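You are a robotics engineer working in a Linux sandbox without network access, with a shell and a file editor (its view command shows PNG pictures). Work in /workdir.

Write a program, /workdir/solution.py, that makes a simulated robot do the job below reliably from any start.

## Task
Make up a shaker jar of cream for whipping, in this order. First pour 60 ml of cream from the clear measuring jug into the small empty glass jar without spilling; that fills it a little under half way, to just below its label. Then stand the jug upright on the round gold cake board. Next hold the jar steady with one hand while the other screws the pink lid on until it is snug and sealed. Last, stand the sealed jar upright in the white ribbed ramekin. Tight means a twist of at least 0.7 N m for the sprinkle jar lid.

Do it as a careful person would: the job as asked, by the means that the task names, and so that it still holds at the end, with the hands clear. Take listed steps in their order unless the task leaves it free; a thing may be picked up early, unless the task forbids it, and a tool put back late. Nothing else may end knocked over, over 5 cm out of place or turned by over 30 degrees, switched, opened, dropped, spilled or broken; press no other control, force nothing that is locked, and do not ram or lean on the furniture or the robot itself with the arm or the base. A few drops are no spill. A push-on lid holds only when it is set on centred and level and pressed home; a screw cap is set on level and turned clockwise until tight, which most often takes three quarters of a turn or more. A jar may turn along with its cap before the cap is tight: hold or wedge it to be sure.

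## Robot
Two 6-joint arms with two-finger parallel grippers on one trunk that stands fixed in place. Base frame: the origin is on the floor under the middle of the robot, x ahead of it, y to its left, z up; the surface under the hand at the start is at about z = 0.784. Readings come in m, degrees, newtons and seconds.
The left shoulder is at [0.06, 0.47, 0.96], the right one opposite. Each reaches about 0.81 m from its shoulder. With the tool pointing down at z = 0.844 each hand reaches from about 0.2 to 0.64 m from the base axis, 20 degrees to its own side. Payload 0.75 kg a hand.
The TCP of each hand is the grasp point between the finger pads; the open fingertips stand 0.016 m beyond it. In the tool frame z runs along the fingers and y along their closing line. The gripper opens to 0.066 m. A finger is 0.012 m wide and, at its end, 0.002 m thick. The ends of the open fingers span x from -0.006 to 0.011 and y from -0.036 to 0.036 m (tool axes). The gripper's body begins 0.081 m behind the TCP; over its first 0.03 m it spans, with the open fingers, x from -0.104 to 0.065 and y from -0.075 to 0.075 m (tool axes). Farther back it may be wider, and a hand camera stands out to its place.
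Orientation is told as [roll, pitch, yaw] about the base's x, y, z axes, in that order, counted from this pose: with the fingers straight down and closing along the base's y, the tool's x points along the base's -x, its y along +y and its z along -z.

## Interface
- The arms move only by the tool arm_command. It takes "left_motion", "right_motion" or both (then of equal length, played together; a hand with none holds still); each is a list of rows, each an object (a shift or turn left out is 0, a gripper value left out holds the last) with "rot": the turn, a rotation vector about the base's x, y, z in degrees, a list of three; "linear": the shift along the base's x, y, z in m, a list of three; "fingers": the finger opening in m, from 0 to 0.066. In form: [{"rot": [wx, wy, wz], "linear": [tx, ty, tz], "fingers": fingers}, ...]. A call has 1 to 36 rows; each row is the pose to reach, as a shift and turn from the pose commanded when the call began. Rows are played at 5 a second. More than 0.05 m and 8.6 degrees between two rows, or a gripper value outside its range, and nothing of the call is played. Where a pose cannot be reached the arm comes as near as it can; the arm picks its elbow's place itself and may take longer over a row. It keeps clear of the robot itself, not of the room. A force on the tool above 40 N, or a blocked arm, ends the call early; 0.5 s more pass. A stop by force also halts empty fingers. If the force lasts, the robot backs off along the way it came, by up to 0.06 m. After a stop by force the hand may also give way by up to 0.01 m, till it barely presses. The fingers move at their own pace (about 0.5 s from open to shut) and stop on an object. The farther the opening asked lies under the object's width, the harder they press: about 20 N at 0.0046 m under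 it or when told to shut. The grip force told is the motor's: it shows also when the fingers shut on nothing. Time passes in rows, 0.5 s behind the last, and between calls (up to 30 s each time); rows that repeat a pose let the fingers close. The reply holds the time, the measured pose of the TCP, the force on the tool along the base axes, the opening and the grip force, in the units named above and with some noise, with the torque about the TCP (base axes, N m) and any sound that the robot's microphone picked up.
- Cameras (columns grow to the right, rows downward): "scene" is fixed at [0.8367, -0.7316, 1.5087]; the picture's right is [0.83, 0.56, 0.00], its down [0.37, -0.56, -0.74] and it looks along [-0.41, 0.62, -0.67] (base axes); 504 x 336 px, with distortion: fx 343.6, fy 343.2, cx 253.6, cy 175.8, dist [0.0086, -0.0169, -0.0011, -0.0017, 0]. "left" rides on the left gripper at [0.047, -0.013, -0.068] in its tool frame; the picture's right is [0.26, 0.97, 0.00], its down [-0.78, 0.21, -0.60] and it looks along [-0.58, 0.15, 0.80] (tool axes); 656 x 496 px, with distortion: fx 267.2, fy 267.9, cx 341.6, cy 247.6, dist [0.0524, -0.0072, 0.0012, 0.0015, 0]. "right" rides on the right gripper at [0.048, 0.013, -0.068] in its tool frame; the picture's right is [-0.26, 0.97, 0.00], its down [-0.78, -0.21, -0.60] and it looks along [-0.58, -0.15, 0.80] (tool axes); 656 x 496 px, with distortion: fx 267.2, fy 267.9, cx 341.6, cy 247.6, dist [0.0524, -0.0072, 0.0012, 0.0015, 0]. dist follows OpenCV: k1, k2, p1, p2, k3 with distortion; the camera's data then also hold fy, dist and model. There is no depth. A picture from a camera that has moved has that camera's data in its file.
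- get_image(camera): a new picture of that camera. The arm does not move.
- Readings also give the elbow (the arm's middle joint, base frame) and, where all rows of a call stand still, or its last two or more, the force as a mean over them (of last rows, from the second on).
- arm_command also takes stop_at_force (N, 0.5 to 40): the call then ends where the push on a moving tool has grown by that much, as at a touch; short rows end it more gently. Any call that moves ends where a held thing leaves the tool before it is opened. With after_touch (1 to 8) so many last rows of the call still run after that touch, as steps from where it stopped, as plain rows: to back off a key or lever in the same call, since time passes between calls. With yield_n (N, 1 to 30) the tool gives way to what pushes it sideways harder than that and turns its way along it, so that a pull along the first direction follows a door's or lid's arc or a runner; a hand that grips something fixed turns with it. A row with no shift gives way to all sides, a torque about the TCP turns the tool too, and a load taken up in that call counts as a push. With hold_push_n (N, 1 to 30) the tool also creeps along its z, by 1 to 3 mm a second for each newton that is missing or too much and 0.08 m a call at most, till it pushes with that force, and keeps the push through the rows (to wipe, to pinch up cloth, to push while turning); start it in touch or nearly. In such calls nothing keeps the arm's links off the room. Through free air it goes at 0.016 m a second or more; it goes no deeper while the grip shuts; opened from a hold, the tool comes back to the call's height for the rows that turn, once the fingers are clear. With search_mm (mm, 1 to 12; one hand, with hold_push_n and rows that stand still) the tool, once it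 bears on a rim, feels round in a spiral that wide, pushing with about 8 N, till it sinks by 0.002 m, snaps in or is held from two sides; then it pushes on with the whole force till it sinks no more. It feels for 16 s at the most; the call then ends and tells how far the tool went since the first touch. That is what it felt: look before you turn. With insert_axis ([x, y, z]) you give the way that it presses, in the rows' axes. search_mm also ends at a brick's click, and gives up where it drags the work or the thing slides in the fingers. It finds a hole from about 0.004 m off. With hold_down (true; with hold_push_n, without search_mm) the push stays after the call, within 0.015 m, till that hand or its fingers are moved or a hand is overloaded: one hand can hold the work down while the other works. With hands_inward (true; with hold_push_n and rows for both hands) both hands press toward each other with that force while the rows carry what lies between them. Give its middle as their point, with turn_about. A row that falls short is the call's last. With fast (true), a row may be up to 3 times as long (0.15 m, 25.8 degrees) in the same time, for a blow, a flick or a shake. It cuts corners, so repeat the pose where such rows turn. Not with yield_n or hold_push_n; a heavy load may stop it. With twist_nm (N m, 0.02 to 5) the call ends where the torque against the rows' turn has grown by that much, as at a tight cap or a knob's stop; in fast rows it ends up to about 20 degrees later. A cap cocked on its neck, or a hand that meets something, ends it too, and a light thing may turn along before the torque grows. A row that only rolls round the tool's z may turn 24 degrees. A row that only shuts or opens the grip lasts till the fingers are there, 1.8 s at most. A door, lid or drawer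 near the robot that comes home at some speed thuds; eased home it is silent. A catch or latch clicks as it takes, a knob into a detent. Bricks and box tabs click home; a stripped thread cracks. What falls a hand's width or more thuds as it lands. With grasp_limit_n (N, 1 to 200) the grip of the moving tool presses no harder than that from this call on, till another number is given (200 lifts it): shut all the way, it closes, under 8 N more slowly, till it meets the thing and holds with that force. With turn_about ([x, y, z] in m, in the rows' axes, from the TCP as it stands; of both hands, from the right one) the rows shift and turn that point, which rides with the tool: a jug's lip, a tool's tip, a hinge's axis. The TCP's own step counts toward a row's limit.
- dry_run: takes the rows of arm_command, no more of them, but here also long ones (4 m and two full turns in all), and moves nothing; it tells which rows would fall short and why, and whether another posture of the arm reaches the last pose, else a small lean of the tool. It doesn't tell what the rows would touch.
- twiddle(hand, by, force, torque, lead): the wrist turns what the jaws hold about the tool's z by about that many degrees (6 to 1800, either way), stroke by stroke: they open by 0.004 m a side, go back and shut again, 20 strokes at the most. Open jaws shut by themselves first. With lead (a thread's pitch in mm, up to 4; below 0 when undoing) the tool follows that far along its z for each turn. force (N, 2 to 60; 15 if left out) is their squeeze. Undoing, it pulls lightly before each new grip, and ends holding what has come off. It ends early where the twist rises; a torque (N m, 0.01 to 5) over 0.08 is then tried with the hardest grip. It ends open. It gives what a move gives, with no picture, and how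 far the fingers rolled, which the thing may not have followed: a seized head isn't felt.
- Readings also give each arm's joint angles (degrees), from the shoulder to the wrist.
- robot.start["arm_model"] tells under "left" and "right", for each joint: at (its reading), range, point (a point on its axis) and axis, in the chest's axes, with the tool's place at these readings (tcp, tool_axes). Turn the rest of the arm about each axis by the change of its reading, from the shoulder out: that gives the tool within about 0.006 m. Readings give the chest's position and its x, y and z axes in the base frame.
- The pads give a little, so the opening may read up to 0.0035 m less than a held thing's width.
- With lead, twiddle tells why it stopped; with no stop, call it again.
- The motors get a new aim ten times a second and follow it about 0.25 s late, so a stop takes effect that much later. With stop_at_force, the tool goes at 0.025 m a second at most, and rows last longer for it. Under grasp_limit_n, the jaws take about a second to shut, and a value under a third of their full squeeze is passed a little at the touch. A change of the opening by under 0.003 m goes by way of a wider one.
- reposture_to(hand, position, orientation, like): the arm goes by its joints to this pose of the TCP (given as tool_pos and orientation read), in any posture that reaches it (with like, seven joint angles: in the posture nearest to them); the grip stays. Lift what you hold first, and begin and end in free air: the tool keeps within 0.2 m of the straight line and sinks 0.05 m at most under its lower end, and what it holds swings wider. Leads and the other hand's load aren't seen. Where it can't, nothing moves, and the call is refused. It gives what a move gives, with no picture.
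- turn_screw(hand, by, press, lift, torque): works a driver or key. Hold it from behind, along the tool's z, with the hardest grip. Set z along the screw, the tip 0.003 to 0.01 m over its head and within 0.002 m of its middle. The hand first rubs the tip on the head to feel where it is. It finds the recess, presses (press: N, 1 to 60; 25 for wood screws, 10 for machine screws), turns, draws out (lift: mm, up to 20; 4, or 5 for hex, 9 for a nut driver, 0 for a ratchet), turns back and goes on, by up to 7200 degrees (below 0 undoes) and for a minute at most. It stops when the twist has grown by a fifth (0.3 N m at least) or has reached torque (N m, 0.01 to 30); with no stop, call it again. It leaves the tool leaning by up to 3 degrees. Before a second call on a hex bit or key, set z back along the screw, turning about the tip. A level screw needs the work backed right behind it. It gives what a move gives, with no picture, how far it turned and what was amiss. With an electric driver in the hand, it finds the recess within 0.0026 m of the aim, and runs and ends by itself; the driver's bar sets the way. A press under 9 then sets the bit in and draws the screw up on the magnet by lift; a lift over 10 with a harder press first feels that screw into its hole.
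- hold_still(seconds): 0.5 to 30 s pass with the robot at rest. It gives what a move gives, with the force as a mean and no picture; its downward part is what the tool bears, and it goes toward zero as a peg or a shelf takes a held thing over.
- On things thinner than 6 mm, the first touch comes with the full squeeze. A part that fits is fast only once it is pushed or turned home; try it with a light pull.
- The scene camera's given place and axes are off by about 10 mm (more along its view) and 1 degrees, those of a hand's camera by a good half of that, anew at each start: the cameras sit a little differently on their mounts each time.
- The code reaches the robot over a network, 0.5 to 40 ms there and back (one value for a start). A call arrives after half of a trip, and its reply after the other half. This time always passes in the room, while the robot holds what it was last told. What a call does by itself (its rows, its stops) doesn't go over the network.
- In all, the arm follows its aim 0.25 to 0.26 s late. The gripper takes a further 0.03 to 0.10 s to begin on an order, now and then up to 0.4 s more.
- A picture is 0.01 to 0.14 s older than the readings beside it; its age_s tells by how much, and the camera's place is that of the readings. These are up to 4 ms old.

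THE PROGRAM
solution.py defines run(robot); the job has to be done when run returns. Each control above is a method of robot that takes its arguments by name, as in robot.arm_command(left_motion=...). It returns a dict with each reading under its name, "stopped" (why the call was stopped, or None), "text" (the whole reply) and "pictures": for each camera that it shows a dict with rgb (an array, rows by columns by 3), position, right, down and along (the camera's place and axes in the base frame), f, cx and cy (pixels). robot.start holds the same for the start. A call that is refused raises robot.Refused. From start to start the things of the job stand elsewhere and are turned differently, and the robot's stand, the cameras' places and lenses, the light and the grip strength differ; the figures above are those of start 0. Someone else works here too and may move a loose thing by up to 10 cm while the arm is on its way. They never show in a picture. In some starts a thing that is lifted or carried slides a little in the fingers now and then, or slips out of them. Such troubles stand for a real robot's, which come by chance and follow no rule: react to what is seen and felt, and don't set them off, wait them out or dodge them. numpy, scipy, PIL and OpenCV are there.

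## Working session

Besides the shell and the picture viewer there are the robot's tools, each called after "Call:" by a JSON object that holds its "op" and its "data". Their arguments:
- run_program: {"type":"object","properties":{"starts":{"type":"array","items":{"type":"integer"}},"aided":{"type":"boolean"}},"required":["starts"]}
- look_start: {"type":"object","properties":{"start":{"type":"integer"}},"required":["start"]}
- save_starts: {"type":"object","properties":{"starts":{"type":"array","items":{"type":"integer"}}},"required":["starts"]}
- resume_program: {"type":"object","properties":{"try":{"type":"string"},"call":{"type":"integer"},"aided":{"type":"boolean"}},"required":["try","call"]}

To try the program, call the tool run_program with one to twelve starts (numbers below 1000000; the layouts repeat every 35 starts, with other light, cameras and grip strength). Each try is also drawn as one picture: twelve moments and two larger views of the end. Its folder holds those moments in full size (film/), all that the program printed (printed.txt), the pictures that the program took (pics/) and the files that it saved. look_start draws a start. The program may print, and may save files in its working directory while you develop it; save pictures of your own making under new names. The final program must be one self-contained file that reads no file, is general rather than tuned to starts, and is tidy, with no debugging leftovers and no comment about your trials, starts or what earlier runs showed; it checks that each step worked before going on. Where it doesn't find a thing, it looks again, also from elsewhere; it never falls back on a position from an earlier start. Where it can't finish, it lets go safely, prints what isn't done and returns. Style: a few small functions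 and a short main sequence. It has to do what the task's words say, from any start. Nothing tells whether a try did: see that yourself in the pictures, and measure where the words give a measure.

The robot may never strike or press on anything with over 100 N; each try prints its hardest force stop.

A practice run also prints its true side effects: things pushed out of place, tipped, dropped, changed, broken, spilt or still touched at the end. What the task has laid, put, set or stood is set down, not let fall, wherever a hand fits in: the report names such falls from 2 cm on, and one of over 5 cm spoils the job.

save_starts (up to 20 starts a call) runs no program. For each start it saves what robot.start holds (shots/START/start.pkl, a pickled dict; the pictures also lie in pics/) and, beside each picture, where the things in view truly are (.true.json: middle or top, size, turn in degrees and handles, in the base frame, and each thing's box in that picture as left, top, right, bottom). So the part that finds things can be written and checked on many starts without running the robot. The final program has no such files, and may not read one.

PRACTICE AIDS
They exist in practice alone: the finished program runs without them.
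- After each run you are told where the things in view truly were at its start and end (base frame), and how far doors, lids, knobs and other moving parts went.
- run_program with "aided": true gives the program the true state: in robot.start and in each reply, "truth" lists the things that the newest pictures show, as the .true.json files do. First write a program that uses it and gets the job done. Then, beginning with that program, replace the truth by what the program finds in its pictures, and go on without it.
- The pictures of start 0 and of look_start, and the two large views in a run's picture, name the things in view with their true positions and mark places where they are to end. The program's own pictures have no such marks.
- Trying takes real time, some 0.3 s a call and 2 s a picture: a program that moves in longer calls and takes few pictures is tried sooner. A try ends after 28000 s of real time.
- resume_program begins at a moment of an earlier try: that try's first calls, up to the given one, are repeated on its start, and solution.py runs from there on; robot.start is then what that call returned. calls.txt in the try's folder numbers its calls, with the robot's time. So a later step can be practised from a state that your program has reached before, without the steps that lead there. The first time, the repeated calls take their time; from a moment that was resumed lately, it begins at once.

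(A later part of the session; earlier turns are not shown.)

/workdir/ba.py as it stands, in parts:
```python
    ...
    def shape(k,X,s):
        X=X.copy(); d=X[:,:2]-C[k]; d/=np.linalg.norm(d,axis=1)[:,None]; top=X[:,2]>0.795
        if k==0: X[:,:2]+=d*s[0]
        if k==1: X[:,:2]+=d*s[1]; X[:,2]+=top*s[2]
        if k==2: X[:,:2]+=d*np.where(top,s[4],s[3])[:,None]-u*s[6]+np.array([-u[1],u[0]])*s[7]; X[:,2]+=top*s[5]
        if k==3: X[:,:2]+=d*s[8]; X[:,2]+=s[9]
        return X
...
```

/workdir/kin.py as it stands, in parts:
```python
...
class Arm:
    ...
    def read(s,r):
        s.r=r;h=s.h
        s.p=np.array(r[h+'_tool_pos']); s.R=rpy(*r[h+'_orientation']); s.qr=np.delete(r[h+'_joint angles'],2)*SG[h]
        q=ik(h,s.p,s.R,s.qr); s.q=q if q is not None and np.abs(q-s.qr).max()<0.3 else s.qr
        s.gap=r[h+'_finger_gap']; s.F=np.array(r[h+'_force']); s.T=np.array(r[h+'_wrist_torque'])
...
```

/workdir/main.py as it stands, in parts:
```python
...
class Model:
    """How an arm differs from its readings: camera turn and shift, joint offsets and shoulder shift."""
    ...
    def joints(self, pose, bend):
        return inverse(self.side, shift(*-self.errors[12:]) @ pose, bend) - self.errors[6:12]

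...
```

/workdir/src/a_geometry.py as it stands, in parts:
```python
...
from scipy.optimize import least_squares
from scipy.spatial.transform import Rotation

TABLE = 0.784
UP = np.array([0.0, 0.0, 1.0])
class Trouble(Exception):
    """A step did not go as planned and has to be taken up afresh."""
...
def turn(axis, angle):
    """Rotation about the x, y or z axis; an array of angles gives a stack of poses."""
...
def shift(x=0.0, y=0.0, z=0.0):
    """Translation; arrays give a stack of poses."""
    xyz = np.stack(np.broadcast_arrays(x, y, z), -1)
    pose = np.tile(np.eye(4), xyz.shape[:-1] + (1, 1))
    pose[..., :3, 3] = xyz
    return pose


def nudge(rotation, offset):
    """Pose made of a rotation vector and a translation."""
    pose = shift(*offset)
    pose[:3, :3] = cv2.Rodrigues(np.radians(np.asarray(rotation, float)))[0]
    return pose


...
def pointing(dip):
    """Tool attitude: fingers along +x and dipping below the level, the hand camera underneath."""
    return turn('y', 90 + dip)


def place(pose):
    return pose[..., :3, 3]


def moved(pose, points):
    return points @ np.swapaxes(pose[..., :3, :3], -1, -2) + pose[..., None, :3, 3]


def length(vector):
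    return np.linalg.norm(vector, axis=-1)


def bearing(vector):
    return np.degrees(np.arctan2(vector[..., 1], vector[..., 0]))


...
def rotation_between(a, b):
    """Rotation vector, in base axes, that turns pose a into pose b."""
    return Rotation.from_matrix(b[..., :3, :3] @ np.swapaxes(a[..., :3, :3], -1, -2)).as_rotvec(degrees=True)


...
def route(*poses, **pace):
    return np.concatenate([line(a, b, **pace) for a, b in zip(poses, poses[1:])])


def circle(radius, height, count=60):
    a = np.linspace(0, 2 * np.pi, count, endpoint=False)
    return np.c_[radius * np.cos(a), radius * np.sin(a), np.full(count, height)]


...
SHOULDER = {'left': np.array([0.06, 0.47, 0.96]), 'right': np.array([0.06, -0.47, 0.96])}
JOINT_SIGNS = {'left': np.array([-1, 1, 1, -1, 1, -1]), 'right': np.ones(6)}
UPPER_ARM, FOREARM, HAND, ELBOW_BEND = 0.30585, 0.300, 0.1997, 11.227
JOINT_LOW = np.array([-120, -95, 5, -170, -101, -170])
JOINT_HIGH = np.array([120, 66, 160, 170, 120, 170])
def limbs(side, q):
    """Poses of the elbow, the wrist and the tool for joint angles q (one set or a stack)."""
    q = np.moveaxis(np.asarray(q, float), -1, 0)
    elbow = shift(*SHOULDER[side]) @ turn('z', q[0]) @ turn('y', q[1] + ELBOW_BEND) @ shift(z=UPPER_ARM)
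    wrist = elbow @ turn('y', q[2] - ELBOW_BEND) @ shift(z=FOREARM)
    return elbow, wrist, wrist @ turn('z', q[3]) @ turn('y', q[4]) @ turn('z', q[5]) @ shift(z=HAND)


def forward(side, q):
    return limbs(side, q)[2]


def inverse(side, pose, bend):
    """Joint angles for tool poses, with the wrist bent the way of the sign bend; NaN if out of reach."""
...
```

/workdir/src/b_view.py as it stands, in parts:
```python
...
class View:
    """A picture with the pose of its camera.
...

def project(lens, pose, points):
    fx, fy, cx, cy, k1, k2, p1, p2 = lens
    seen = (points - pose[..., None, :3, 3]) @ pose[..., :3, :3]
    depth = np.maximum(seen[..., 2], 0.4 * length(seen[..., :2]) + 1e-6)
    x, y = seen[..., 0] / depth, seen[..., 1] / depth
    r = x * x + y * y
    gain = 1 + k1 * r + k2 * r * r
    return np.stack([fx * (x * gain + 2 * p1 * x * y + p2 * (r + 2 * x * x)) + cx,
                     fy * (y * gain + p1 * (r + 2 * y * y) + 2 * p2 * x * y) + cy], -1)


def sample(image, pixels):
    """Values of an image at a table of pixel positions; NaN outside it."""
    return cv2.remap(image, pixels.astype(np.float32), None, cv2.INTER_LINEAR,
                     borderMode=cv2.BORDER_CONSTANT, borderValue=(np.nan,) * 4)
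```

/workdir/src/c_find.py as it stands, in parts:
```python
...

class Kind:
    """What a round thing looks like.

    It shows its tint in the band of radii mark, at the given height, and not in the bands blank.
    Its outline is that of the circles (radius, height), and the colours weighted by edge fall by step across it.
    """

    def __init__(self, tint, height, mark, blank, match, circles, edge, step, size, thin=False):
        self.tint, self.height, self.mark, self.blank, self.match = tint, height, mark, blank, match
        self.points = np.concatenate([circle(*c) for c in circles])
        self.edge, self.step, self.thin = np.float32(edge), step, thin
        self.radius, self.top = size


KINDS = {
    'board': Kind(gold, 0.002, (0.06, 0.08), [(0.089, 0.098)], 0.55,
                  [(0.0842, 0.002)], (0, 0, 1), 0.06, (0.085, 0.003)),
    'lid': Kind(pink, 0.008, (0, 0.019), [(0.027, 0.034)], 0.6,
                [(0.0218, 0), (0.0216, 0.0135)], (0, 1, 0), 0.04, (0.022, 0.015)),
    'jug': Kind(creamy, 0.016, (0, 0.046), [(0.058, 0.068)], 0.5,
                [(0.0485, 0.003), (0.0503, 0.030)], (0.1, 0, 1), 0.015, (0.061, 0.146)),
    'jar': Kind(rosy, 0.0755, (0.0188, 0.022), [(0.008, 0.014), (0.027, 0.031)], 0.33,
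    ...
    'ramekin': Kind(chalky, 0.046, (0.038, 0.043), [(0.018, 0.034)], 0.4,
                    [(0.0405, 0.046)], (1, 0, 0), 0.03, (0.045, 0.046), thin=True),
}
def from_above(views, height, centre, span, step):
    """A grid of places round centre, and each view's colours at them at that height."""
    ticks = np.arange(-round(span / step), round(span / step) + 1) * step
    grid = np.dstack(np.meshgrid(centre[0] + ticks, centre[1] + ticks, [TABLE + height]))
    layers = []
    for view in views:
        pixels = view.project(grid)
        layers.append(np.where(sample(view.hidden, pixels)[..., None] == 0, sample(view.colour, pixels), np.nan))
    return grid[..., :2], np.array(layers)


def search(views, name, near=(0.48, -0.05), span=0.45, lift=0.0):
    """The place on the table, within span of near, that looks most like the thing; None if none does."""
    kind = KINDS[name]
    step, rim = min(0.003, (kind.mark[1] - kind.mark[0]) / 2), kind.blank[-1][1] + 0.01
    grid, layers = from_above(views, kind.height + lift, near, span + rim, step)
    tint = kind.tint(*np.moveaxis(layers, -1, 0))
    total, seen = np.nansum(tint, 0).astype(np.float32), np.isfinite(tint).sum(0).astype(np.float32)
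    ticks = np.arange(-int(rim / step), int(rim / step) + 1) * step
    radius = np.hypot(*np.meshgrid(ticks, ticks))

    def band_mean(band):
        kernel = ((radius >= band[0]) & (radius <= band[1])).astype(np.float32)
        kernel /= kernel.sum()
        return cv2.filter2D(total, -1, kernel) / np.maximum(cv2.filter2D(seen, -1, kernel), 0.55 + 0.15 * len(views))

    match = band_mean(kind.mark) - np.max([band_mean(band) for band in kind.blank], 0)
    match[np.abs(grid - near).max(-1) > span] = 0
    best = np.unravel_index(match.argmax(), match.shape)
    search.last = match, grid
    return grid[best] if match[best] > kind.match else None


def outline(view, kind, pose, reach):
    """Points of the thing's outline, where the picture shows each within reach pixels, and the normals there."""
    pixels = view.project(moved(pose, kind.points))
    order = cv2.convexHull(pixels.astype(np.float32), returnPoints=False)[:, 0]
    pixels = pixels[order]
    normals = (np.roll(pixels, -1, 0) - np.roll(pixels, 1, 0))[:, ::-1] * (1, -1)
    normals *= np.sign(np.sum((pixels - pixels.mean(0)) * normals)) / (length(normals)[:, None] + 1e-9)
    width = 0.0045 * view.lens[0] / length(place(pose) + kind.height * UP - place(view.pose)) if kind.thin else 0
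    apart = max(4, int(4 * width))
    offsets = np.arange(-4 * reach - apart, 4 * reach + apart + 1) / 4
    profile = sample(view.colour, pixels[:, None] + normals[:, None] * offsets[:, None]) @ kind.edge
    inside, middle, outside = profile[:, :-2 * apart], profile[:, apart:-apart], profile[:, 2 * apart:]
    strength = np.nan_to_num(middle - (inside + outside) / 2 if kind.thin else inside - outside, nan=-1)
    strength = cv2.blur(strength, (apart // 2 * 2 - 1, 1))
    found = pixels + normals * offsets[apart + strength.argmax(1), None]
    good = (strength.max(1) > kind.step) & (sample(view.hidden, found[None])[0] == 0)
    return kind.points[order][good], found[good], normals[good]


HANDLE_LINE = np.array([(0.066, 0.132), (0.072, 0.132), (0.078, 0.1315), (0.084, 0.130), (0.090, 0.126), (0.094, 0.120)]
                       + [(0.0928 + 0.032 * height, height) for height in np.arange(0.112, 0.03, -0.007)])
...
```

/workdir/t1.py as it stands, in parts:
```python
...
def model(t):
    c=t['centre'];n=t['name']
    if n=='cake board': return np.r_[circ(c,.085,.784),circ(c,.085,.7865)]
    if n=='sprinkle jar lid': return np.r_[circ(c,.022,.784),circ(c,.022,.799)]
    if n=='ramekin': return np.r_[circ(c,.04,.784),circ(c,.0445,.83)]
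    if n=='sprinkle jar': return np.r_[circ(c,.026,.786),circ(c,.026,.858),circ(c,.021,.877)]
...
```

```bash
cd /workdir && python - <<'E'
s=open('src/c_find.py').read()
a=s.index('def outline('); b=s.index('HANDLE_LINE')
s=s[:a]+'''def outline(view, kind, pose, reach, points=None):
    """Points of the thing's outline, where the picture shows each within reach pixels, and the normals there."""
    points = kind.points if points is None else points
    pixels = view.project(moved(pose, points))
    order = cv2.convexHull(pixels.astype(np.float32), returnPoints=False)[:, 0]
    pixels = pixels[order]
    normals = (np.roll(pixels, -1, 0) - np.roll(pixels, 1, 0))[:, ::-1] * (1, -1)
    normals *= np.sign(np.sum((pixels - pixels.mean(0)) * normals)) / (length(normals)[:, None] + 1e-9)
    apart = max(4, int(4 * 0.0045 * view.scale(place(pose) + kind.height * UP))) if kind.thin else 4
    offsets = np.arange(-4 * reach - apart, 4 * reach + apart + 1) / 4
    profile = kind.edge(*cv2.split(sample(view.colour, pixels[:, None] + normals[:, None] * offsets[:, None])))
    inside, middle, outside = profile[:, :-2 * apart], profile[:, apart:-apart], profile[:, 2 * apart:]
    strength = np.nan_to_num(middle - (inside + outside) / 2 if kind.thin else inside - outside, nan=-1)
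    strength = cv2.blur(strength, (apart // 2 * 2 - 1, 1))
    found = pixels + normals * offsets[apart + strength.argmax(1), None]
    good = (strength.max(1) > kind.step) & (sample(view.hidden, found[None])[0] == 0)
    return points[order][good], found[good], normals[good]


def fit_outline(views, name, pose, pivot, spread, shape=None):
    """Refine a thing's pose by its outline; None if too little of the outline fits.

    It may turn about and shift along the axes of the pose pivot by about spread.
    If its outline depends on its pose, shape gives the points for a pose.
    """
    kind, x = KINDS[name], np.zeros(6)
    held = np.linalg.inv(pivot) @ pose

    def posed(x):
        return pivot @ nudge(*np.split(x * spread, 2)) @ held

    def misses(x, edges):
        return np.concatenate([np.sum((view.project(moved(posed(x), points)) - pixels) * normals, 1)
                               for view, (points, pixels, normals) in zip(views, edges)] + [2 * x])

    for slack in (0.008, 0.005, 0.003, 0.002):
        points = shape(posed(x)) if shape else None
        edges = [outline(view, kind, posed(x), int(slack * view.scale(place(pose))) + 2, points) for view in views]
        fit = least_squares(misses, x, args=(edges,), loss='cauchy', f_scale=300 * slack)
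        x = fit.x
    fit_outline.last = np.sum(np.abs(fit.fun[:-6]) < 1.2), len(fit.fun) - 6, x * spread
    return posed(x) if np.sum(np.abs(fit.fun[:-6]) < 1.2) > 20 * len(views) else None


'''+s[b:]
s=s.replace("""    Its outline is that of the circles (radius, height), and the colours weighted by edge fall by step across it.""","""    Its outline is that of the circles (radius, height), and the value of edge falls by step or more across it.""")
s=s.replace("np.float32(edge)","edge").replace("(0, 0, 1), 0.06","yellowness, 0.06").replace("(0, 1, 0), 0.0","redness, 0.0").replace("(0.1, 0, 1), 0.015","pale_yellowness, 0.015").replace("(1, 0, 0), 0.03","brightness, 0.03")
s=s.replace('''class Kind:''','''def brightness(light, red, yellow):
    return light


def redness(light, red, yellow):
    return red


def yellowness(light, red, yellow):
    return yellow


def pale_yellowness(light, red, yellow):
    return 0.1 * light + np.minimum(yellow, np.maximum(0.3 - yellow, 0))


class Kind:''')
s=s.replace("near=(0.48, -0.05), span=0.45","near=(0.48, -0.05), span=(0.33, 0.45)")
s=s.replace("""    ticks = np.arange(-round(span / step), round(span / step) + 1) * step
    grid = np.dstack(np.meshgrid(centre[0] + ticks, centre[1] + ticks, [TABLE + height]))""","""    ticks = [middle + np.arange(-half, half, step) for middle, half in zip(centre, np.broadcast_to(span, 2))]
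    grid = np.dstack(np.meshgrid(*ticks, [TABLE + height]))""").replace("span + rim","np.add(span, rim)").replace("match[np.abs(grid - near).max(-1) > span] = 0","match[(np.abs(grid - near) > span).any(-1)] = 0")
open('src/c_find.py','w').write(s)
s=open('src/b_view.py').read()
s=s.replace('''

def project(lens''','''
    def scale(self, point):
        """Pixels to the metre at that point."""
        return self.lens[0] / length(point - place(self.pose))


def project(lens''')
open('src/b_view.py','w').write(s)
E
cat >> src/c_find.py <<'E'
def table_map(views, spots):
    """Places on the table that are well clear of its edges, and posts (x, y, radius, top) for all else on it."""
    step = 0.005
    grid, layers = from_above(views, 0.025, (0.52, 0.05), (0.4, 0.6), step)
    plain = (layers[..., 0] > 0.75) & (np.abs(layers[..., 1:]).max(-1) < 0.025)
    bare = (plain.sum(0) > 0.3 * np.isfinite(layers[..., 0]).sum(0)).astype(np.uint8)
    _, labels, sizes, _ = cv2.connectedComponentsWithStats(cv2.morphologyEx(bare, cv2.MORPH_OPEN, np.ones((5, 5))))
    top = cv2.findNonZero((labels == 1 + sizes[1:, cv2.CC_STAT_AREA].argmax()).astype(np.uint8))
    table = cv2.fillConvexPoly(np.zeros_like(bare), cv2.convexHull(top), 1)
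    taken = cv2.erode(table, np.ones((7, 7))) & (1 - bare)
    for name, spot in spots.items():
        taken[length(grid - spot) < KINDS[name].radius + 0.012] = 0
    left = grid[cv2.morphologyEx(taken, cv2.MORPH_OPEN, np.ones((5, 5))) > 0]
    cells, posts = left, []
    while len(left):
        near = length(left - left[0]) < 0.06
        middle = left[near].mean(0)
        bulky = np.sum(length(cells - middle) < 0.08) * step**2 > 0.004
        posts.append([*middle, length(left[near] - middle).max() + step / 2, 0.1 if bulky else 0.06])
        left = left[~near]
    inner = cv2.erode(table, np.ones((21, 21)), borderValue=0) > 0
    return grid[::6, ::6][inner[::6, ::6]], np.reshape(posts, (-1, 4))


E
cat > src/e_arm.py <<'E'
# ---------------------------------------------------------------- arms

OPEN = 0.066
PARKED = np.array([0.0, -20, 90, 0, 90, 0])
SAG = np.array([0, -1, -0.35, 0, 0, 0])
FRICTION = np.array([0.12, 1.1, 0.45, 0.3, 0.45, 0.33])


class Arm:
    """One arm. Its joints stick, so each is commanded beyond its aim by its sag and its friction."""

    def __init__(self, cell, side):
        self.cell, self.side, self.model = cell, side, Model(side)
        self.sag, self.friction = SAG.copy(), FRICTION.copy()
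        self.aim = self.command = self.q
        self.load, self.grip = None, None

    def reading(self, name):
        return np.array(self.cell.reply[f'{self.side}_{name}'])

    @property
    def q(self):
        coarse = np.delete(self.reading('joint angles'), 2) * JOINT_SIGNS[self.side]
        roll, pitch, yaw = self.reading('orientation')
        told = shift(*self.reading('tool_pos')) @ turn('z', yaw) @ turn('y', pitch) @ turn('x', roll) @ pointing(90)
        fine = inverse(self.side, told, np.sign(coarse[4]))
        return fine if np.abs(fine - coarse).max() < 0.3 else coarse

    @property
    def pose(self):
        return self.model.tool(self.q)

    @property
    def bend(self):
        return np.sign(self.q[4])

    @property
    def gap(self):
        return float(self.reading('finger_gap'))

    def jump(self, q):
        """Go to q by the joints, through free air."""
        pose = forward(self.side, q + self.sag)
        angles = Rotation.from_matrix((pose @ pointing(90))[:3, :3]).as_euler('xyz', degrees=True)
        stopped = self.cell.call('reposture_to', hand=self.side, position=place(pose).tolist(),
                                 orientation=angles.tolist(), like=np.insert(q * JOINT_SIGNS[self.side], 2, 0).tolist())
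        self.aim, self.command = q, q + self.sag
        if stopped or np.abs(self.q - q).max() > 15:
            self.aim = self.command = self.q
            raise Trouble(stopped or f'the {self.side} arm took another posture')

    def play(self, commands, fingers=None, **options):
        """Play joint commands as rows. Returns True if the twist asked for in options ended them."""
        for first in range(0, len(commands), 36):
            begin, part = forward(self.side, self.command), np.array(commands[first:first + 36])
            rows = [{'linear': (place(pose) - place(begin)).tolist(), 'rot': rotation_between(begin, pose).tolist(),
                     **({} if fingers is None else {'fingers': fingers})} for pose in forward(self.side, part)]
            stopped = self.cell.call('arm_command', **{f'{self.side}_motion': rows}, **options)
            self.command = part[-1]
            if stopped:
                self.aim = self.command = self.q
                if 'torque grew' in stopped:
                    return True
                raise Trouble(stopped)
        return False

    def follow(self, path, learn=True):
        """Follow a joint path; in free air, learn sag and friction from where the arm comes to rest."""
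        way = np.clip(np.diff([self.q, *path], axis=0) / 0.08, -1, 1)
        commands = path + self.sag + self.friction * way
        self.play([*commands, commands[-1], commands[-1], path[-1] + self.sag])
        self.aim = path[-1]
        if learn:
            miss = np.clip(self.aim - self.q, -1.5, 1.5)
            self.sag = np.clip(self.sag + 0.75 * miss * np.abs(way[-1]), SAG - 2.5, SAG + 2.5)
            self.friction = np.clip(self.friction + 0.25 * miss * way[-1], 0.5 * FRICTION, 1.6 * FRICTION)

    def swing(self, q):
        count = int(np.abs(q - self.q).max() / 2.5) + 1
        self.follow(np.linspace(self.q, q, count + 1)[1:])

    def trace(self, poses, learn=True):
        path = self.model.joints(poses, self.bend)
        if not np.abs(np.diff([self.q, *path], axis=0)).max() < 30:
            raise Trouble(f'the {self.side} arm cannot follow its way')
        self.follow(path, learn)

    def glide(self, *poses, learn=True, **pace):
        self.trace(route(self.pose, *poses, **pace), learn)

    @property
    def miss(self):
        return place(self.pose) - place(self.model.tool(self.aim))

    def settle(self, within=0.001):
        for _ in range(4):
            if length(self.miss) > within or np.abs(self.aim - self.q).max() > 600 * within:
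                self.follow(self.aim[None])

    def set_fingers(self, gap):
        self.play([self.command] * 2, fingers=gap)
        if gap and abs(self.gap - gap) > 0.003:
            self.cell.call('hold_still', seconds=0.7)


class Cell:
    """The robot, its latest readings, and where the things are known to stand."""

    def __init__(self, robot):
        self.robot, self.reply = robot, robot.start
        self.left, self.right = Arm(self, 'left'), Arm(self, 'right')
        self.things = {}
        self.free_spots, self.clutter = None, None

    def call(self, control, **arguments):
        """Use one of the robot's controls. Returns why it ended early, if it did."""
        try:
            self.reply = getattr(self.robot, control)(**arguments)
        except self.robot.Refused as refusal:
            raise Trouble(f'{control} was refused: {refusal}') from refusal
        return self.reply['stopped'] or ('out of reach' if 'out of reach' in self.reply['text'] else None)

    def view(self, arm=None, wait=0.5):
        """A new picture from that arm's camera, or else from the scene camera."""
        camera = arm.side if arm else 'scene'
        if arm and wait:
            self.call('hold_still', seconds=wait)
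        return View(self.robot.get_image(camera=camera)['pictures'][camera], arm)

    def other(self, arm):
        return self.right if arm is self.left else self.left

    def spot(self, name):
        return place(self.things[name])[:2]

    def posts(self, without=()):
        """Upright cylinders (x, y, radius, top) that the hands must keep clear of."""
        skipped = {'board', self.left.load, self.right.load, *without}
        posts = [(*place(pose)[:2], KINDS[name].radius, place(pose)[2] - TABLE + KINDS[name].top)
                 for name, pose in self.things.items() if name not in skipped]
        if 'jug' in self.things.keys() - skipped:
            posts += [(*place(self.things['jug'] @ shift(x))[:2], 0.016, 0.146) for x in (-0.056, 0.07, 0.088)]
        return np.array([*posts, *self.clutter])


E
cat > src/f_plan.py <<'E'
# ---------------------------------------------------------------- planning

LENS_AT = np.array([0.047, 0, -0.068])
HAND_BALLS = np.array([(0.051, 0.009, -0.08, 0.014), (0.051, -0.009, -0.08, 0.014), (-0.087, 0, -0.114, 0.03),
                       (-0.005, 0, -0.125, 0.036), (0, 0, -0.165, 0.036), (0, 0, -0.2, 0.04)]
                      + [(0, y, -0.09, 0.022) for y in (-0.058, -0.03, 0, 0.03, 0.058)])
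FINGER_BALLS = np.array([(0.0025, 0.001, 0.01, 0.007), (0.002, 0.003, -0.004, 0.01), (0.009, 0.009, -0.022, 0.011),
                         (-0.007, 0.009, -0.022, 0.011), (0.017, 0.014, -0.044, 0.013), (-0.017, 0.014, -0.044, 0.013)])
LOAD_BALLS = {'lid': np.array([(0, 0, 0.016, 0.023)]),
              'jar': np.array([(0, 0, 0.021, 0.027), (0, 0, 0.065, 0.027)]),
              'jug': np.array([(0, 0, 0.06, 0.056), (0, 0, 0.11, 0.06), (0.094, 0, 0.036, 0.012)]
                              + [(*point, 0.018) for point in circle(0.037, 0.016, 10)])}
PLATFORM_FRONT, PLATFORM_TOP = 0.18, 0.832
AMPLE, ENOUGH = 0.02, 0.006


def balls_at(poses, balls):
    centres = moved(poses, balls[:, :3])
    return np.concatenate([centres, np.broadcast_to(balls[:, 3:], centres.shape[:-1] + (1,))], -1)


def arm_balls(arm, q, gap):
    """Balls (x, y, z, radius) that cover the forearm and the hand."""
    _, wrist, tool = arm.model.limbs(q)
    finger = FINGER_BALLS + (0, gap / 2, 0, 0)
    forearm = np.array([(0, 0, -back, 0.036) for back in np.arange(0.055, FOREARM, 0.06)])
    return np.concatenate([balls_at(tool, np.r_[HAND_BALLS, finger, finger * (1, -1, 1, 1)]), balls_at(wrist, forearm)], -2)


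def all_balls(arm, q=None):
    """The balls of the arm and its load as it stands, or over all the postures q."""
    q = arm.q if q is None else np.asarray(q)
    balls = [arm_balls(arm, q, arm.gap)]
    if arm.load:
        balls.append(balls_at(arm.model.tool(q) @ np.linalg.inv(arm.grip), LOAD_BALLS[arm.load]))
    return np.concatenate(balls, -2).reshape(-1, 4)


def clearance(balls, posts, others):
    """The least distance from each set of balls to the posts, the robot's own stand and the other balls."""
    def outside(across, above):
        return np.where(np.minimum(across, above) > 0, np.hypot(across, above), np.maximum(across, above))

    flat = balls.reshape(-1, 4)
    posts = np.r_[posts, [(*shoulder[:2], 0.075, 0.22) for shoulder in SHOULDER.values()]]
    gaps = [outside(cdist(flat[:, :2], posts[:, :2]) - posts[:, 2], flat[:, 2:3] - TABLE - posts[:, 3]).min(1),
            outside(flat[:, 0] - PLATFORM_FRONT, flat[:, 2] - PLATFORM_TOP),
            np.where(flat[:, 2] - flat[:, 3] < TABLE - 0.007, 0, np.inf)]
    if len(others):
        gaps.append((cdist(flat[:, :3], others[:, :3]) - others[:, 3]).min(1) - 0.015)
    return (np.min(gaps, 0) - flat[:, 3]).reshape(balls.shape[:-1]).min(-1)


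def raised(arm, q, part=1.0):
    """The posture with the arm swung up about its shoulder, that part of the way to above all things."""
    tool = place(arm.model.tool(q)) - SHOULDER[arm.side]
    out = np.maximum(length(tool[..., :2]) * np.cos(np.radians(bearing(tool) - q[..., 0])), 0.2)
    angle = np.clip(np.degrees((TABLE + 0.27 - SHOULDER[arm.side][2] - tool[..., 2]) / out), 0, 55)
    return q - np.multiply.outer(angle * part, [0, 1, 0, 0, 0, 0])


def rate(arm, ways, bend, posts, gap=OPEN, others=(), load=None, swung=True):
    """Room to spare, up to AMPLE, on each of many ways of tool poses; below zero where a way is barred.

    A degree from a joint's limit counts as a millimetre. If swung, the arm swings down to a way's first pose.
    The load is given by its balls in the tool's axes.
    """
    q = arm.model.joints(ways, bend)
    spare = np.minimum(np.minimum(q - JOINT_LOW, JOINT_HIGH - q).min(-1), bend * q[..., 4] - 8).min(-1)
    smooth = (np.abs(np.diff(q, axis=1)) < 100).all((1, 2))
    room = np.where(smooth & (spare > 0), np.minimum(spare / 1000, AMPLE), -1.0)
    fit = np.flatnonzero(room > 0)
    for some in np.array_split(fit, len(fit) // 200 + 1) if len(fit) else ():
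        postures = np.concatenate([q[some]] + [raised(arm, q[some, :1], part) for part in (0.15, 0.35, 0.6, 1) if swung], 1)
        balls = arm_balls(arm, postures, gap)
        if load is not None:
            balls = np.concatenate([balls, balls_at(arm.model.tool(postures), load)], -2)
        room[some] = np.minimum(room[some], clearance(balls, posts, others).min(1))
    return room


def sees(tools, points, others=()):
    """For each tool pose, whether its camera has all the points in its picture, past the open fingers and the others."""
    ray = moved(np.linalg.inv(tools), points) - LENS_AT
    ahead, upward = ray @ (-0.59, 0, 0.81), ray @ (0.81, 0, 0.59)
    framed = (np.abs(ray[..., 1]) < 0.95 * ahead) & (np.abs(upward) < 0.8 * ahead - 0.2 * np.abs(ray[..., 1]))
    for lens_off in (-0.013, 0.013):
        reach = (OPEN / 2 - 0.002 - np.sign(ray[..., 1]) * lens_off) / (np.abs(ray[..., 1]) + 1e-9)
        x, _, z = np.moveaxis(LENS_AT + ray * reach[..., None], -1, 0)
        framed &= (reach > 1) | (z > 0.018) | (np.abs(x - 0.001) > 0.017 - 0.36 * z)
    if len(others):
        lens = moved(tools, LENS_AT[None])
        for point in points:
            way = (lens - point)[:, 0]
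            along = np.clip(way @ (others[:, :3] - point).T / length(way)[:, None] ** 2, 0, 1)
            framed[:, 0] &= (length(point + along[..., None] * way[:, None] - others[:, :3]) > others[:, 3]).all(1)
    return framed.all(-1)


def travel(arm, q):
    """Bring an empty hand to the posture q by way of the air above all things."""
    cell = arm.cell
    if length(raised(arm, arm.q) - arm.q) > 3:
        arm.swing(raised(arm, arm.q))
    above, folded = raised(arm, q), np.r_[0, PARKED[1:3], 0, 0, 0]
    keep = np.array([1, 0, 0, 1, 1, 1])
    choices = [[above], [arm.q * keep + folded, above * keep + folded, above], [PARKED, above]]

    def room(stops):
        postures = np.concatenate([np.linspace(a, b, 15)[1:] for a, b in zip([arm.q] + stops, stops)])
        return min(clearance(arm_balls(arm, postures, arm.gap), cell.posts(), all_balls(cell.other(arm))).min(), AMPLE)

    stops = max(choices, key=room)
    if room(stops) < 0:
        raise Trouble(f'no free way for the {arm.side} arm')
    for stop in stops:
        arm.jump(stop)
    if length(above - q) > 0:
        arm.swing(q)


def park(arm):
    if np.abs(arm.q - PARKED).max() > 5:
        travel(arm, PARKED)


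E
sed -i 's/^from scipy.spatial.transform import Rotation/from scipy.spatial.distance import cdist\n&/; s/JOINT_LOW = .*/JOINT_LOW = np.array([-120, -100, 28, -175, -105, -175])/; s/JOINT_HIGH = .*/JOINT_HIGH = np.array([120, 70, 165, 175, 126, 175])/' src/a_geometry.py
```

```text
(no output)
```

```bash
cd /workdir && ls && wc -l src/*.py && cat build.py d.py && cat src/a_geometry.py src/b_view.py
```

```text
__pycache__
ba.py
build.py
d.py
dev.py
kfit.py
kfit2.py
kin.py
lay.py
main.py
mont.py
pics
pnp.py
rect.py
runs
shots
solution.py
src
start0
t1.py
t2.py
t3.py
t4.py
t5.py
t6.py
t7.py
tmp
  136 src/a_geometry.py
   57 src/b_view.py
  191 src/c_find.py
   76 src/d_calib.py
  145 src/e_arm.py
  126 src/f_plan.py
  731 total
import glob,sys
src=''.join(open(f).read() for f in sorted(glob.glob('/workdir/src/*.py'))).rstrip()+'\n'
open('/workdir/main.py','w').write(src)
if __name__=='__main__':
    open('/workdir/solution.py','w').write(src+''.join('\n\n'+open(f).read() for f in sys.argv[1:]))
import sys; sys.path.insert(0,'/workdir')
import build
from main import *
import main, pickle, json, time, glob
np.set_printoptions(suppress=True,linewidth=220,precision=3)
NAMES={'measuring jug':'jug','sprinkle jar':'jar','sprinkle jar lid':'lid','cake board':'board','ramekin':'ramekin','candle cup':'cup'}
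def tr(things):
    o={}
    for t in things:
        if t['name'] in NAMES:
            c=np.array(t['centre'][:2])
            if t['name']=='measuring jug': y=np.radians(t['yaw']); c=c-.0147*np.array([np.cos(y),np.sin(y)]); o['yaw']=t['yaw']
            o[NAMES[t['name']]]=c
    return o
def truth(s): return tr([t for c in ('left','right','scene') for t in json.load(open(f'/workdir/shots/{s}/pics/000_{c}.true.json'))['things']])
def start(s): return pickle.load(open(f'/workdir/shots/{s}/start.pkl','rb'))
def false(F,k=3):
    F=np.nan_to_num(F); L,a,b=F[...,0],F[...,1]*k,F[...,2]*k; g=L-(a-b)/3
    return np.clip(np.dstack([g-b,g,g+a])*170,0,255).astype(np.uint8)
def tile(ims,cols,out='/workdir/tmp/a.png',sc=1):
    H=max(i.shape[0] for i in ims);W=max(i.shape[1] for i in ims); M=np.zeros((-(-len(ims)//cols)*H,cols*W,3),np.uint8)
    for k,i in enumerate(ims): r,c=divmod(k,cols); M[r*H:r*H+i.shape[0],c*W:c*W+i.shape[1]]=i
    cv2.imwrite(out,M if sc==1 else cv2.resize(M,None,fx=sc,fy=sc,interpolation=cv2.INTER_AREA if sc<1 else cv2.INTER_CUBIC))
def readq(h,r):
    qr=np.delete(r[h+'_joint angles'],2)*JOINT_SIGNS[h]; o=r[h+'_orientation']
    q=inverse(h,shift(*r[h+'_tool_pos'])@turn('z',o[2])@turn('y',o[1])@turn('x',o[0])@pointing(90),np.sign(qr[4]))
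    return q if np.abs(q-qr).max()<.3 else qr
class FA:
    def __init__(s,h): s.model=Model(h); s.side=h
def mkviews(log):
    A={h:FA(h) for h in('left','right')}; V=[]
    for h,q,r,g in log: A[h].q=readq(h,r); V.append(View(g['pictures'][h],A[h]))
    return A,V
"""Make up a shaker jar of cream: pour, park the jug, screw the lid on, stand the jar in the ramekin.

Lengths are in metres and angles in degrees. Poses are 4 x 4 matrices in the base frame.
"""
import itertools

import cv2
import numpy as np
from scipy.optimize import least_squares
from scipy.spatial.distance import cdist
from scipy.spatial.transform import Rotation

TABLE = 0.784
UP = np.array([0.0, 0.0, 1.0])


class Trouble(Exception):
    """A step did not go as planned and has to be taken up afresh."""


# ---------------------------------------------------------------- geometry

def turn(axis, angle):
    """Rotation about the x, y or z axis; an array of angles gives a stack of poses."""
    a = np.radians(angle)
    i, j = {'x': (1, 2), 'y': (2, 0), 'z': (0, 1)}[axis]
    pose = np.tile(np.eye(4), np.shape(a) + (1, 1))
    pose[..., i, i] = pose[..., j, j] = np.cos(a)
    pose[..., j, i], pose[..., i, j] = np.sin(a), -np.sin(a)
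    return pose


def shift(x=0.0, y=0.0, z=0.0):
    """Translation; arrays give a stack of poses."""
    xyz = np.stack(np.broadcast_arrays(x, y, z), -1)
    pose = np.tile(np.eye(4), xyz.shape[:-1] + (1, 1))
    pose[..., :3, 3] = xyz
    return pose


def nudge(rotation, offset):
    """Pose made of a rotation vector and a translation."""
    pose = shift(*offset)
    pose[:3, :3] = cv2.Rodrigues(np.radians(np.asarray(rotation, float)))[0]
    return pose


def on_table(xy, yaw=0.0, height=0.0):
    return shift(xy[0], xy[1], TABLE + height) @ turn('z', yaw)


def pointing(dip):
    """Tool attitude: fingers along +x and dipping below the level, the hand camera underneath."""
    return turn('y', 90 + dip)


def place(pose):
    return pose[..., :3, 3]


def moved(pose, points):
    return points @ np.swapaxes(pose[..., :3, :3], -1, -2) + pose[..., None, :3, 3]


def length(vector):
    return np.linalg.norm(vector, axis=-1)


def bearing(vector):
    return np.degrees(np.arctan2(vector[..., 1], vector[..., 0]))


def wrap(angle):
    return (angle + 180) % 360 - 180


def rotation_between(a, b):
    """Rotation vector, in base axes, that turns pose a into pose b."""
    return Rotation.from_matrix(b[..., :3, :3] @ np.swapaxes(a[..., :3, :3], -1, -2)).as_rotvec(degrees=True)


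def line(a, b, step=0.012, swing=3.0):
    """Poses on the straight way from a to b, without a."""
    rotation, offset = rotation_between(a, b), place(b) - place(a)
    count = int(max(length(offset) / step, length(rotation) / swing)) + 1
    part = np.arange(1, count + 1)[:, None] / count
    poses = shift(*(place(a) + part * offset).T)
    poses[:, :3, :3] = Rotation.from_rotvec(part * rotation, degrees=True).as_matrix() @ a[:3, :3]
    return poses


def route(*poses, **pace):
    return np.concatenate([line(a, b, **pace) for a, b in zip(poses, poses[1:])])


def circle(radius, height, count=60):
    a = np.linspace(0, 2 * np.pi, count, endpoint=False)
    return np.c_[radius * np.cos(a), radius * np.sin(a), np.full(count, height)]


# ---------------------------------------------------------------- kinematics

SHOULDER = {'left': np.array([0.06, 0.47, 0.96]), 'right': np.array([0.06, -0.47, 0.96])}
JOINT_SIGNS = {'left': np.array([-1, 1, 1, -1, 1, -1]), 'right': np.ones(6)}
UPPER_ARM, FOREARM, HAND, ELBOW_BEND = 0.30585, 0.300, 0.1997, 11.227
JOINT_LOW = np.array([-120, -100, 28, -175, -105, -175])
JOINT_HIGH = np.array([120, 70, 165, 175, 126, 175])


def limbs(side, q):
    """Poses of the elbow, the wrist and the tool for joint angles q (one set or a stack)."""
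    q = np.moveaxis(np.asarray(q, float), -1, 0)
    elbow = shift(*SHOULDER[side]) @ turn('z', q[0]) @ turn('y', q[1] + ELBOW_BEND) @ shift(z=UPPER_ARM)
    wrist = elbow @ turn('y', q[2] - ELBOW_BEND) @ shift(z=FOREARM)
    return elbow, wrist, wrist @ turn('z', q[3]) @ turn('y', q[4]) @ turn('z', q[5]) @ shift(z=HAND)


def forward(side, q):
    return limbs(side, q)[2]


def inverse(side, pose, bend):
    """Joint angles for tool poses, with the wrist bent the way of the sign bend; NaN if out of reach."""
    wrist = place(pose) - HAND * pose[..., :3, 2] - SHOULDER[side]
    span = length(wrist)
    span = np.where((span > 0.05) & (span < UPPER_ARM + FOREARM - 0.003), span, np.nan)
    lean = np.arctan2(length(wrist[..., :2]), wrist[..., 2])
    upper = np.degrees(lean - np.arccos((UPPER_ARM**2 + span**2 - FOREARM**2) / (2 * UPPER_ARM * span)))
    fore = np.degrees(lean + np.arccos((FOREARM**2 + span**2 - UPPER_ARM**2) / (2 * FOREARM * span)))
    m = turn('y', -fore) @ turn('z', -bearing(wrist)) @ pose
    hand = np.degrees([np.arctan2(bend * m[..., 1, 2], bend * m[..., 0, 2]),
                       bend * np.arccos(np.clip(m[..., 2, 2], -1, 1)),
                       np.arctan2(bend * m[..., 2, 1], -bend * m[..., 2, 0])])
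    return np.stack([bearing(wrist), upper - ELBOW_BEND, fore - upper + ELBOW_BEND, *hand], -1)


# ---------------------------------------------------------------- pictures

class View:
    """A picture with the pose of its camera.

    Its colours are told relative to the table, as brightness, red minus green and green minus blue.
    """

    def __init__(self, picture, arm=None):
        self.lens = [picture[key] for key in ('f', 'fy', 'cx', 'cy')] + list(picture['dist'][:4])
        u, _, v = np.linalg.svd(np.array([picture['right'], picture['down'], picture['along']]).T)
        self.told = shift(*picture['position'])
        self.told[:3, :3] = u @ v
        self.arm, self.q = arm, arm.q if arm else None
        self.pose = arm.model.camera(self.q, self.told) if arm else self.told
        rgb = cv2.GaussianBlur(picture['rgb'].astype(np.float32), (0, 0), 0.7)
        red, green, blue = cv2.split(rgb / self.table_colour(rgb))
        self.colour = np.dstack([(red + green + blue) / 3, red - green, green - blue])
        dark = (self.colour[..., 0] < 0.38) & (np.abs(self.colour[..., 1:]).max(2) < 0.07)
        dark = cv2.morphologyEx(dark.astype(np.float32), cv2.MORPH_OPEN, np.ones((3, 3)))
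        self.hidden = cv2.dilate(dark, np.ones((5, 5)))

    def table_colour(self, rgb):
        x, y = np.meshgrid(np.arange(0.22, 0.72, 0.01), np.arange(-0.45, 0.3, 0.01))
        seen = sample(rgb, self.project(np.dstack([x, y, 0 * x + TABLE])))
        seen = seen[np.isfinite(seen).all(-1)]
        if len(seen) < 50:
            seen = rgb[::8, ::8].reshape(-1, 3)
        light = seen.mean(1) + 1
        table = light > 0.72 * np.percentile(light, 85)
        return (np.median(seen[table] / light[table, None], 0) * np.median(light[table]) + 1).astype(np.float32)

    def project(self, points, pose=None):
        return project(self.lens, self.pose if pose is None else pose, points)

    def scale(self, point):
        """Pixels to the metre at that point."""
        return self.lens[0] / length(point - place(self.pose))


def project(lens, pose, points):
    fx, fy, cx, cy, k1, k2, p1, p2 = lens
    seen = (points - pose[..., None, :3, 3]) @ pose[..., :3, :3]
    depth = np.maximum(seen[..., 2], 0.4 * length(seen[..., :2]) + 1e-6)
    x, y = seen[..., 0] / depth, seen[..., 1] / depth
    r = x * x + y * y
    gain = 1 + k1 * r + k2 * r * r
    return np.stack([fx * (x * gain + 2 * p1 * x * y + p2 * (r + 2 * x * x)) + cx,
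                     fy * (y * gain + p1 * (r + 2 * y * y) + 2 * p2 * x * y) + cy], -1)


def sample(image, pixels):
    """Values of an image at a table of pixel positions; NaN outside it."""
    return cv2.remap(image, pixels.astype(np.float32), None, cv2.INTER_LINEAR,
                     borderMode=cv2.BORDER_CONSTANT, borderValue=(np.nan,) * 4)
```

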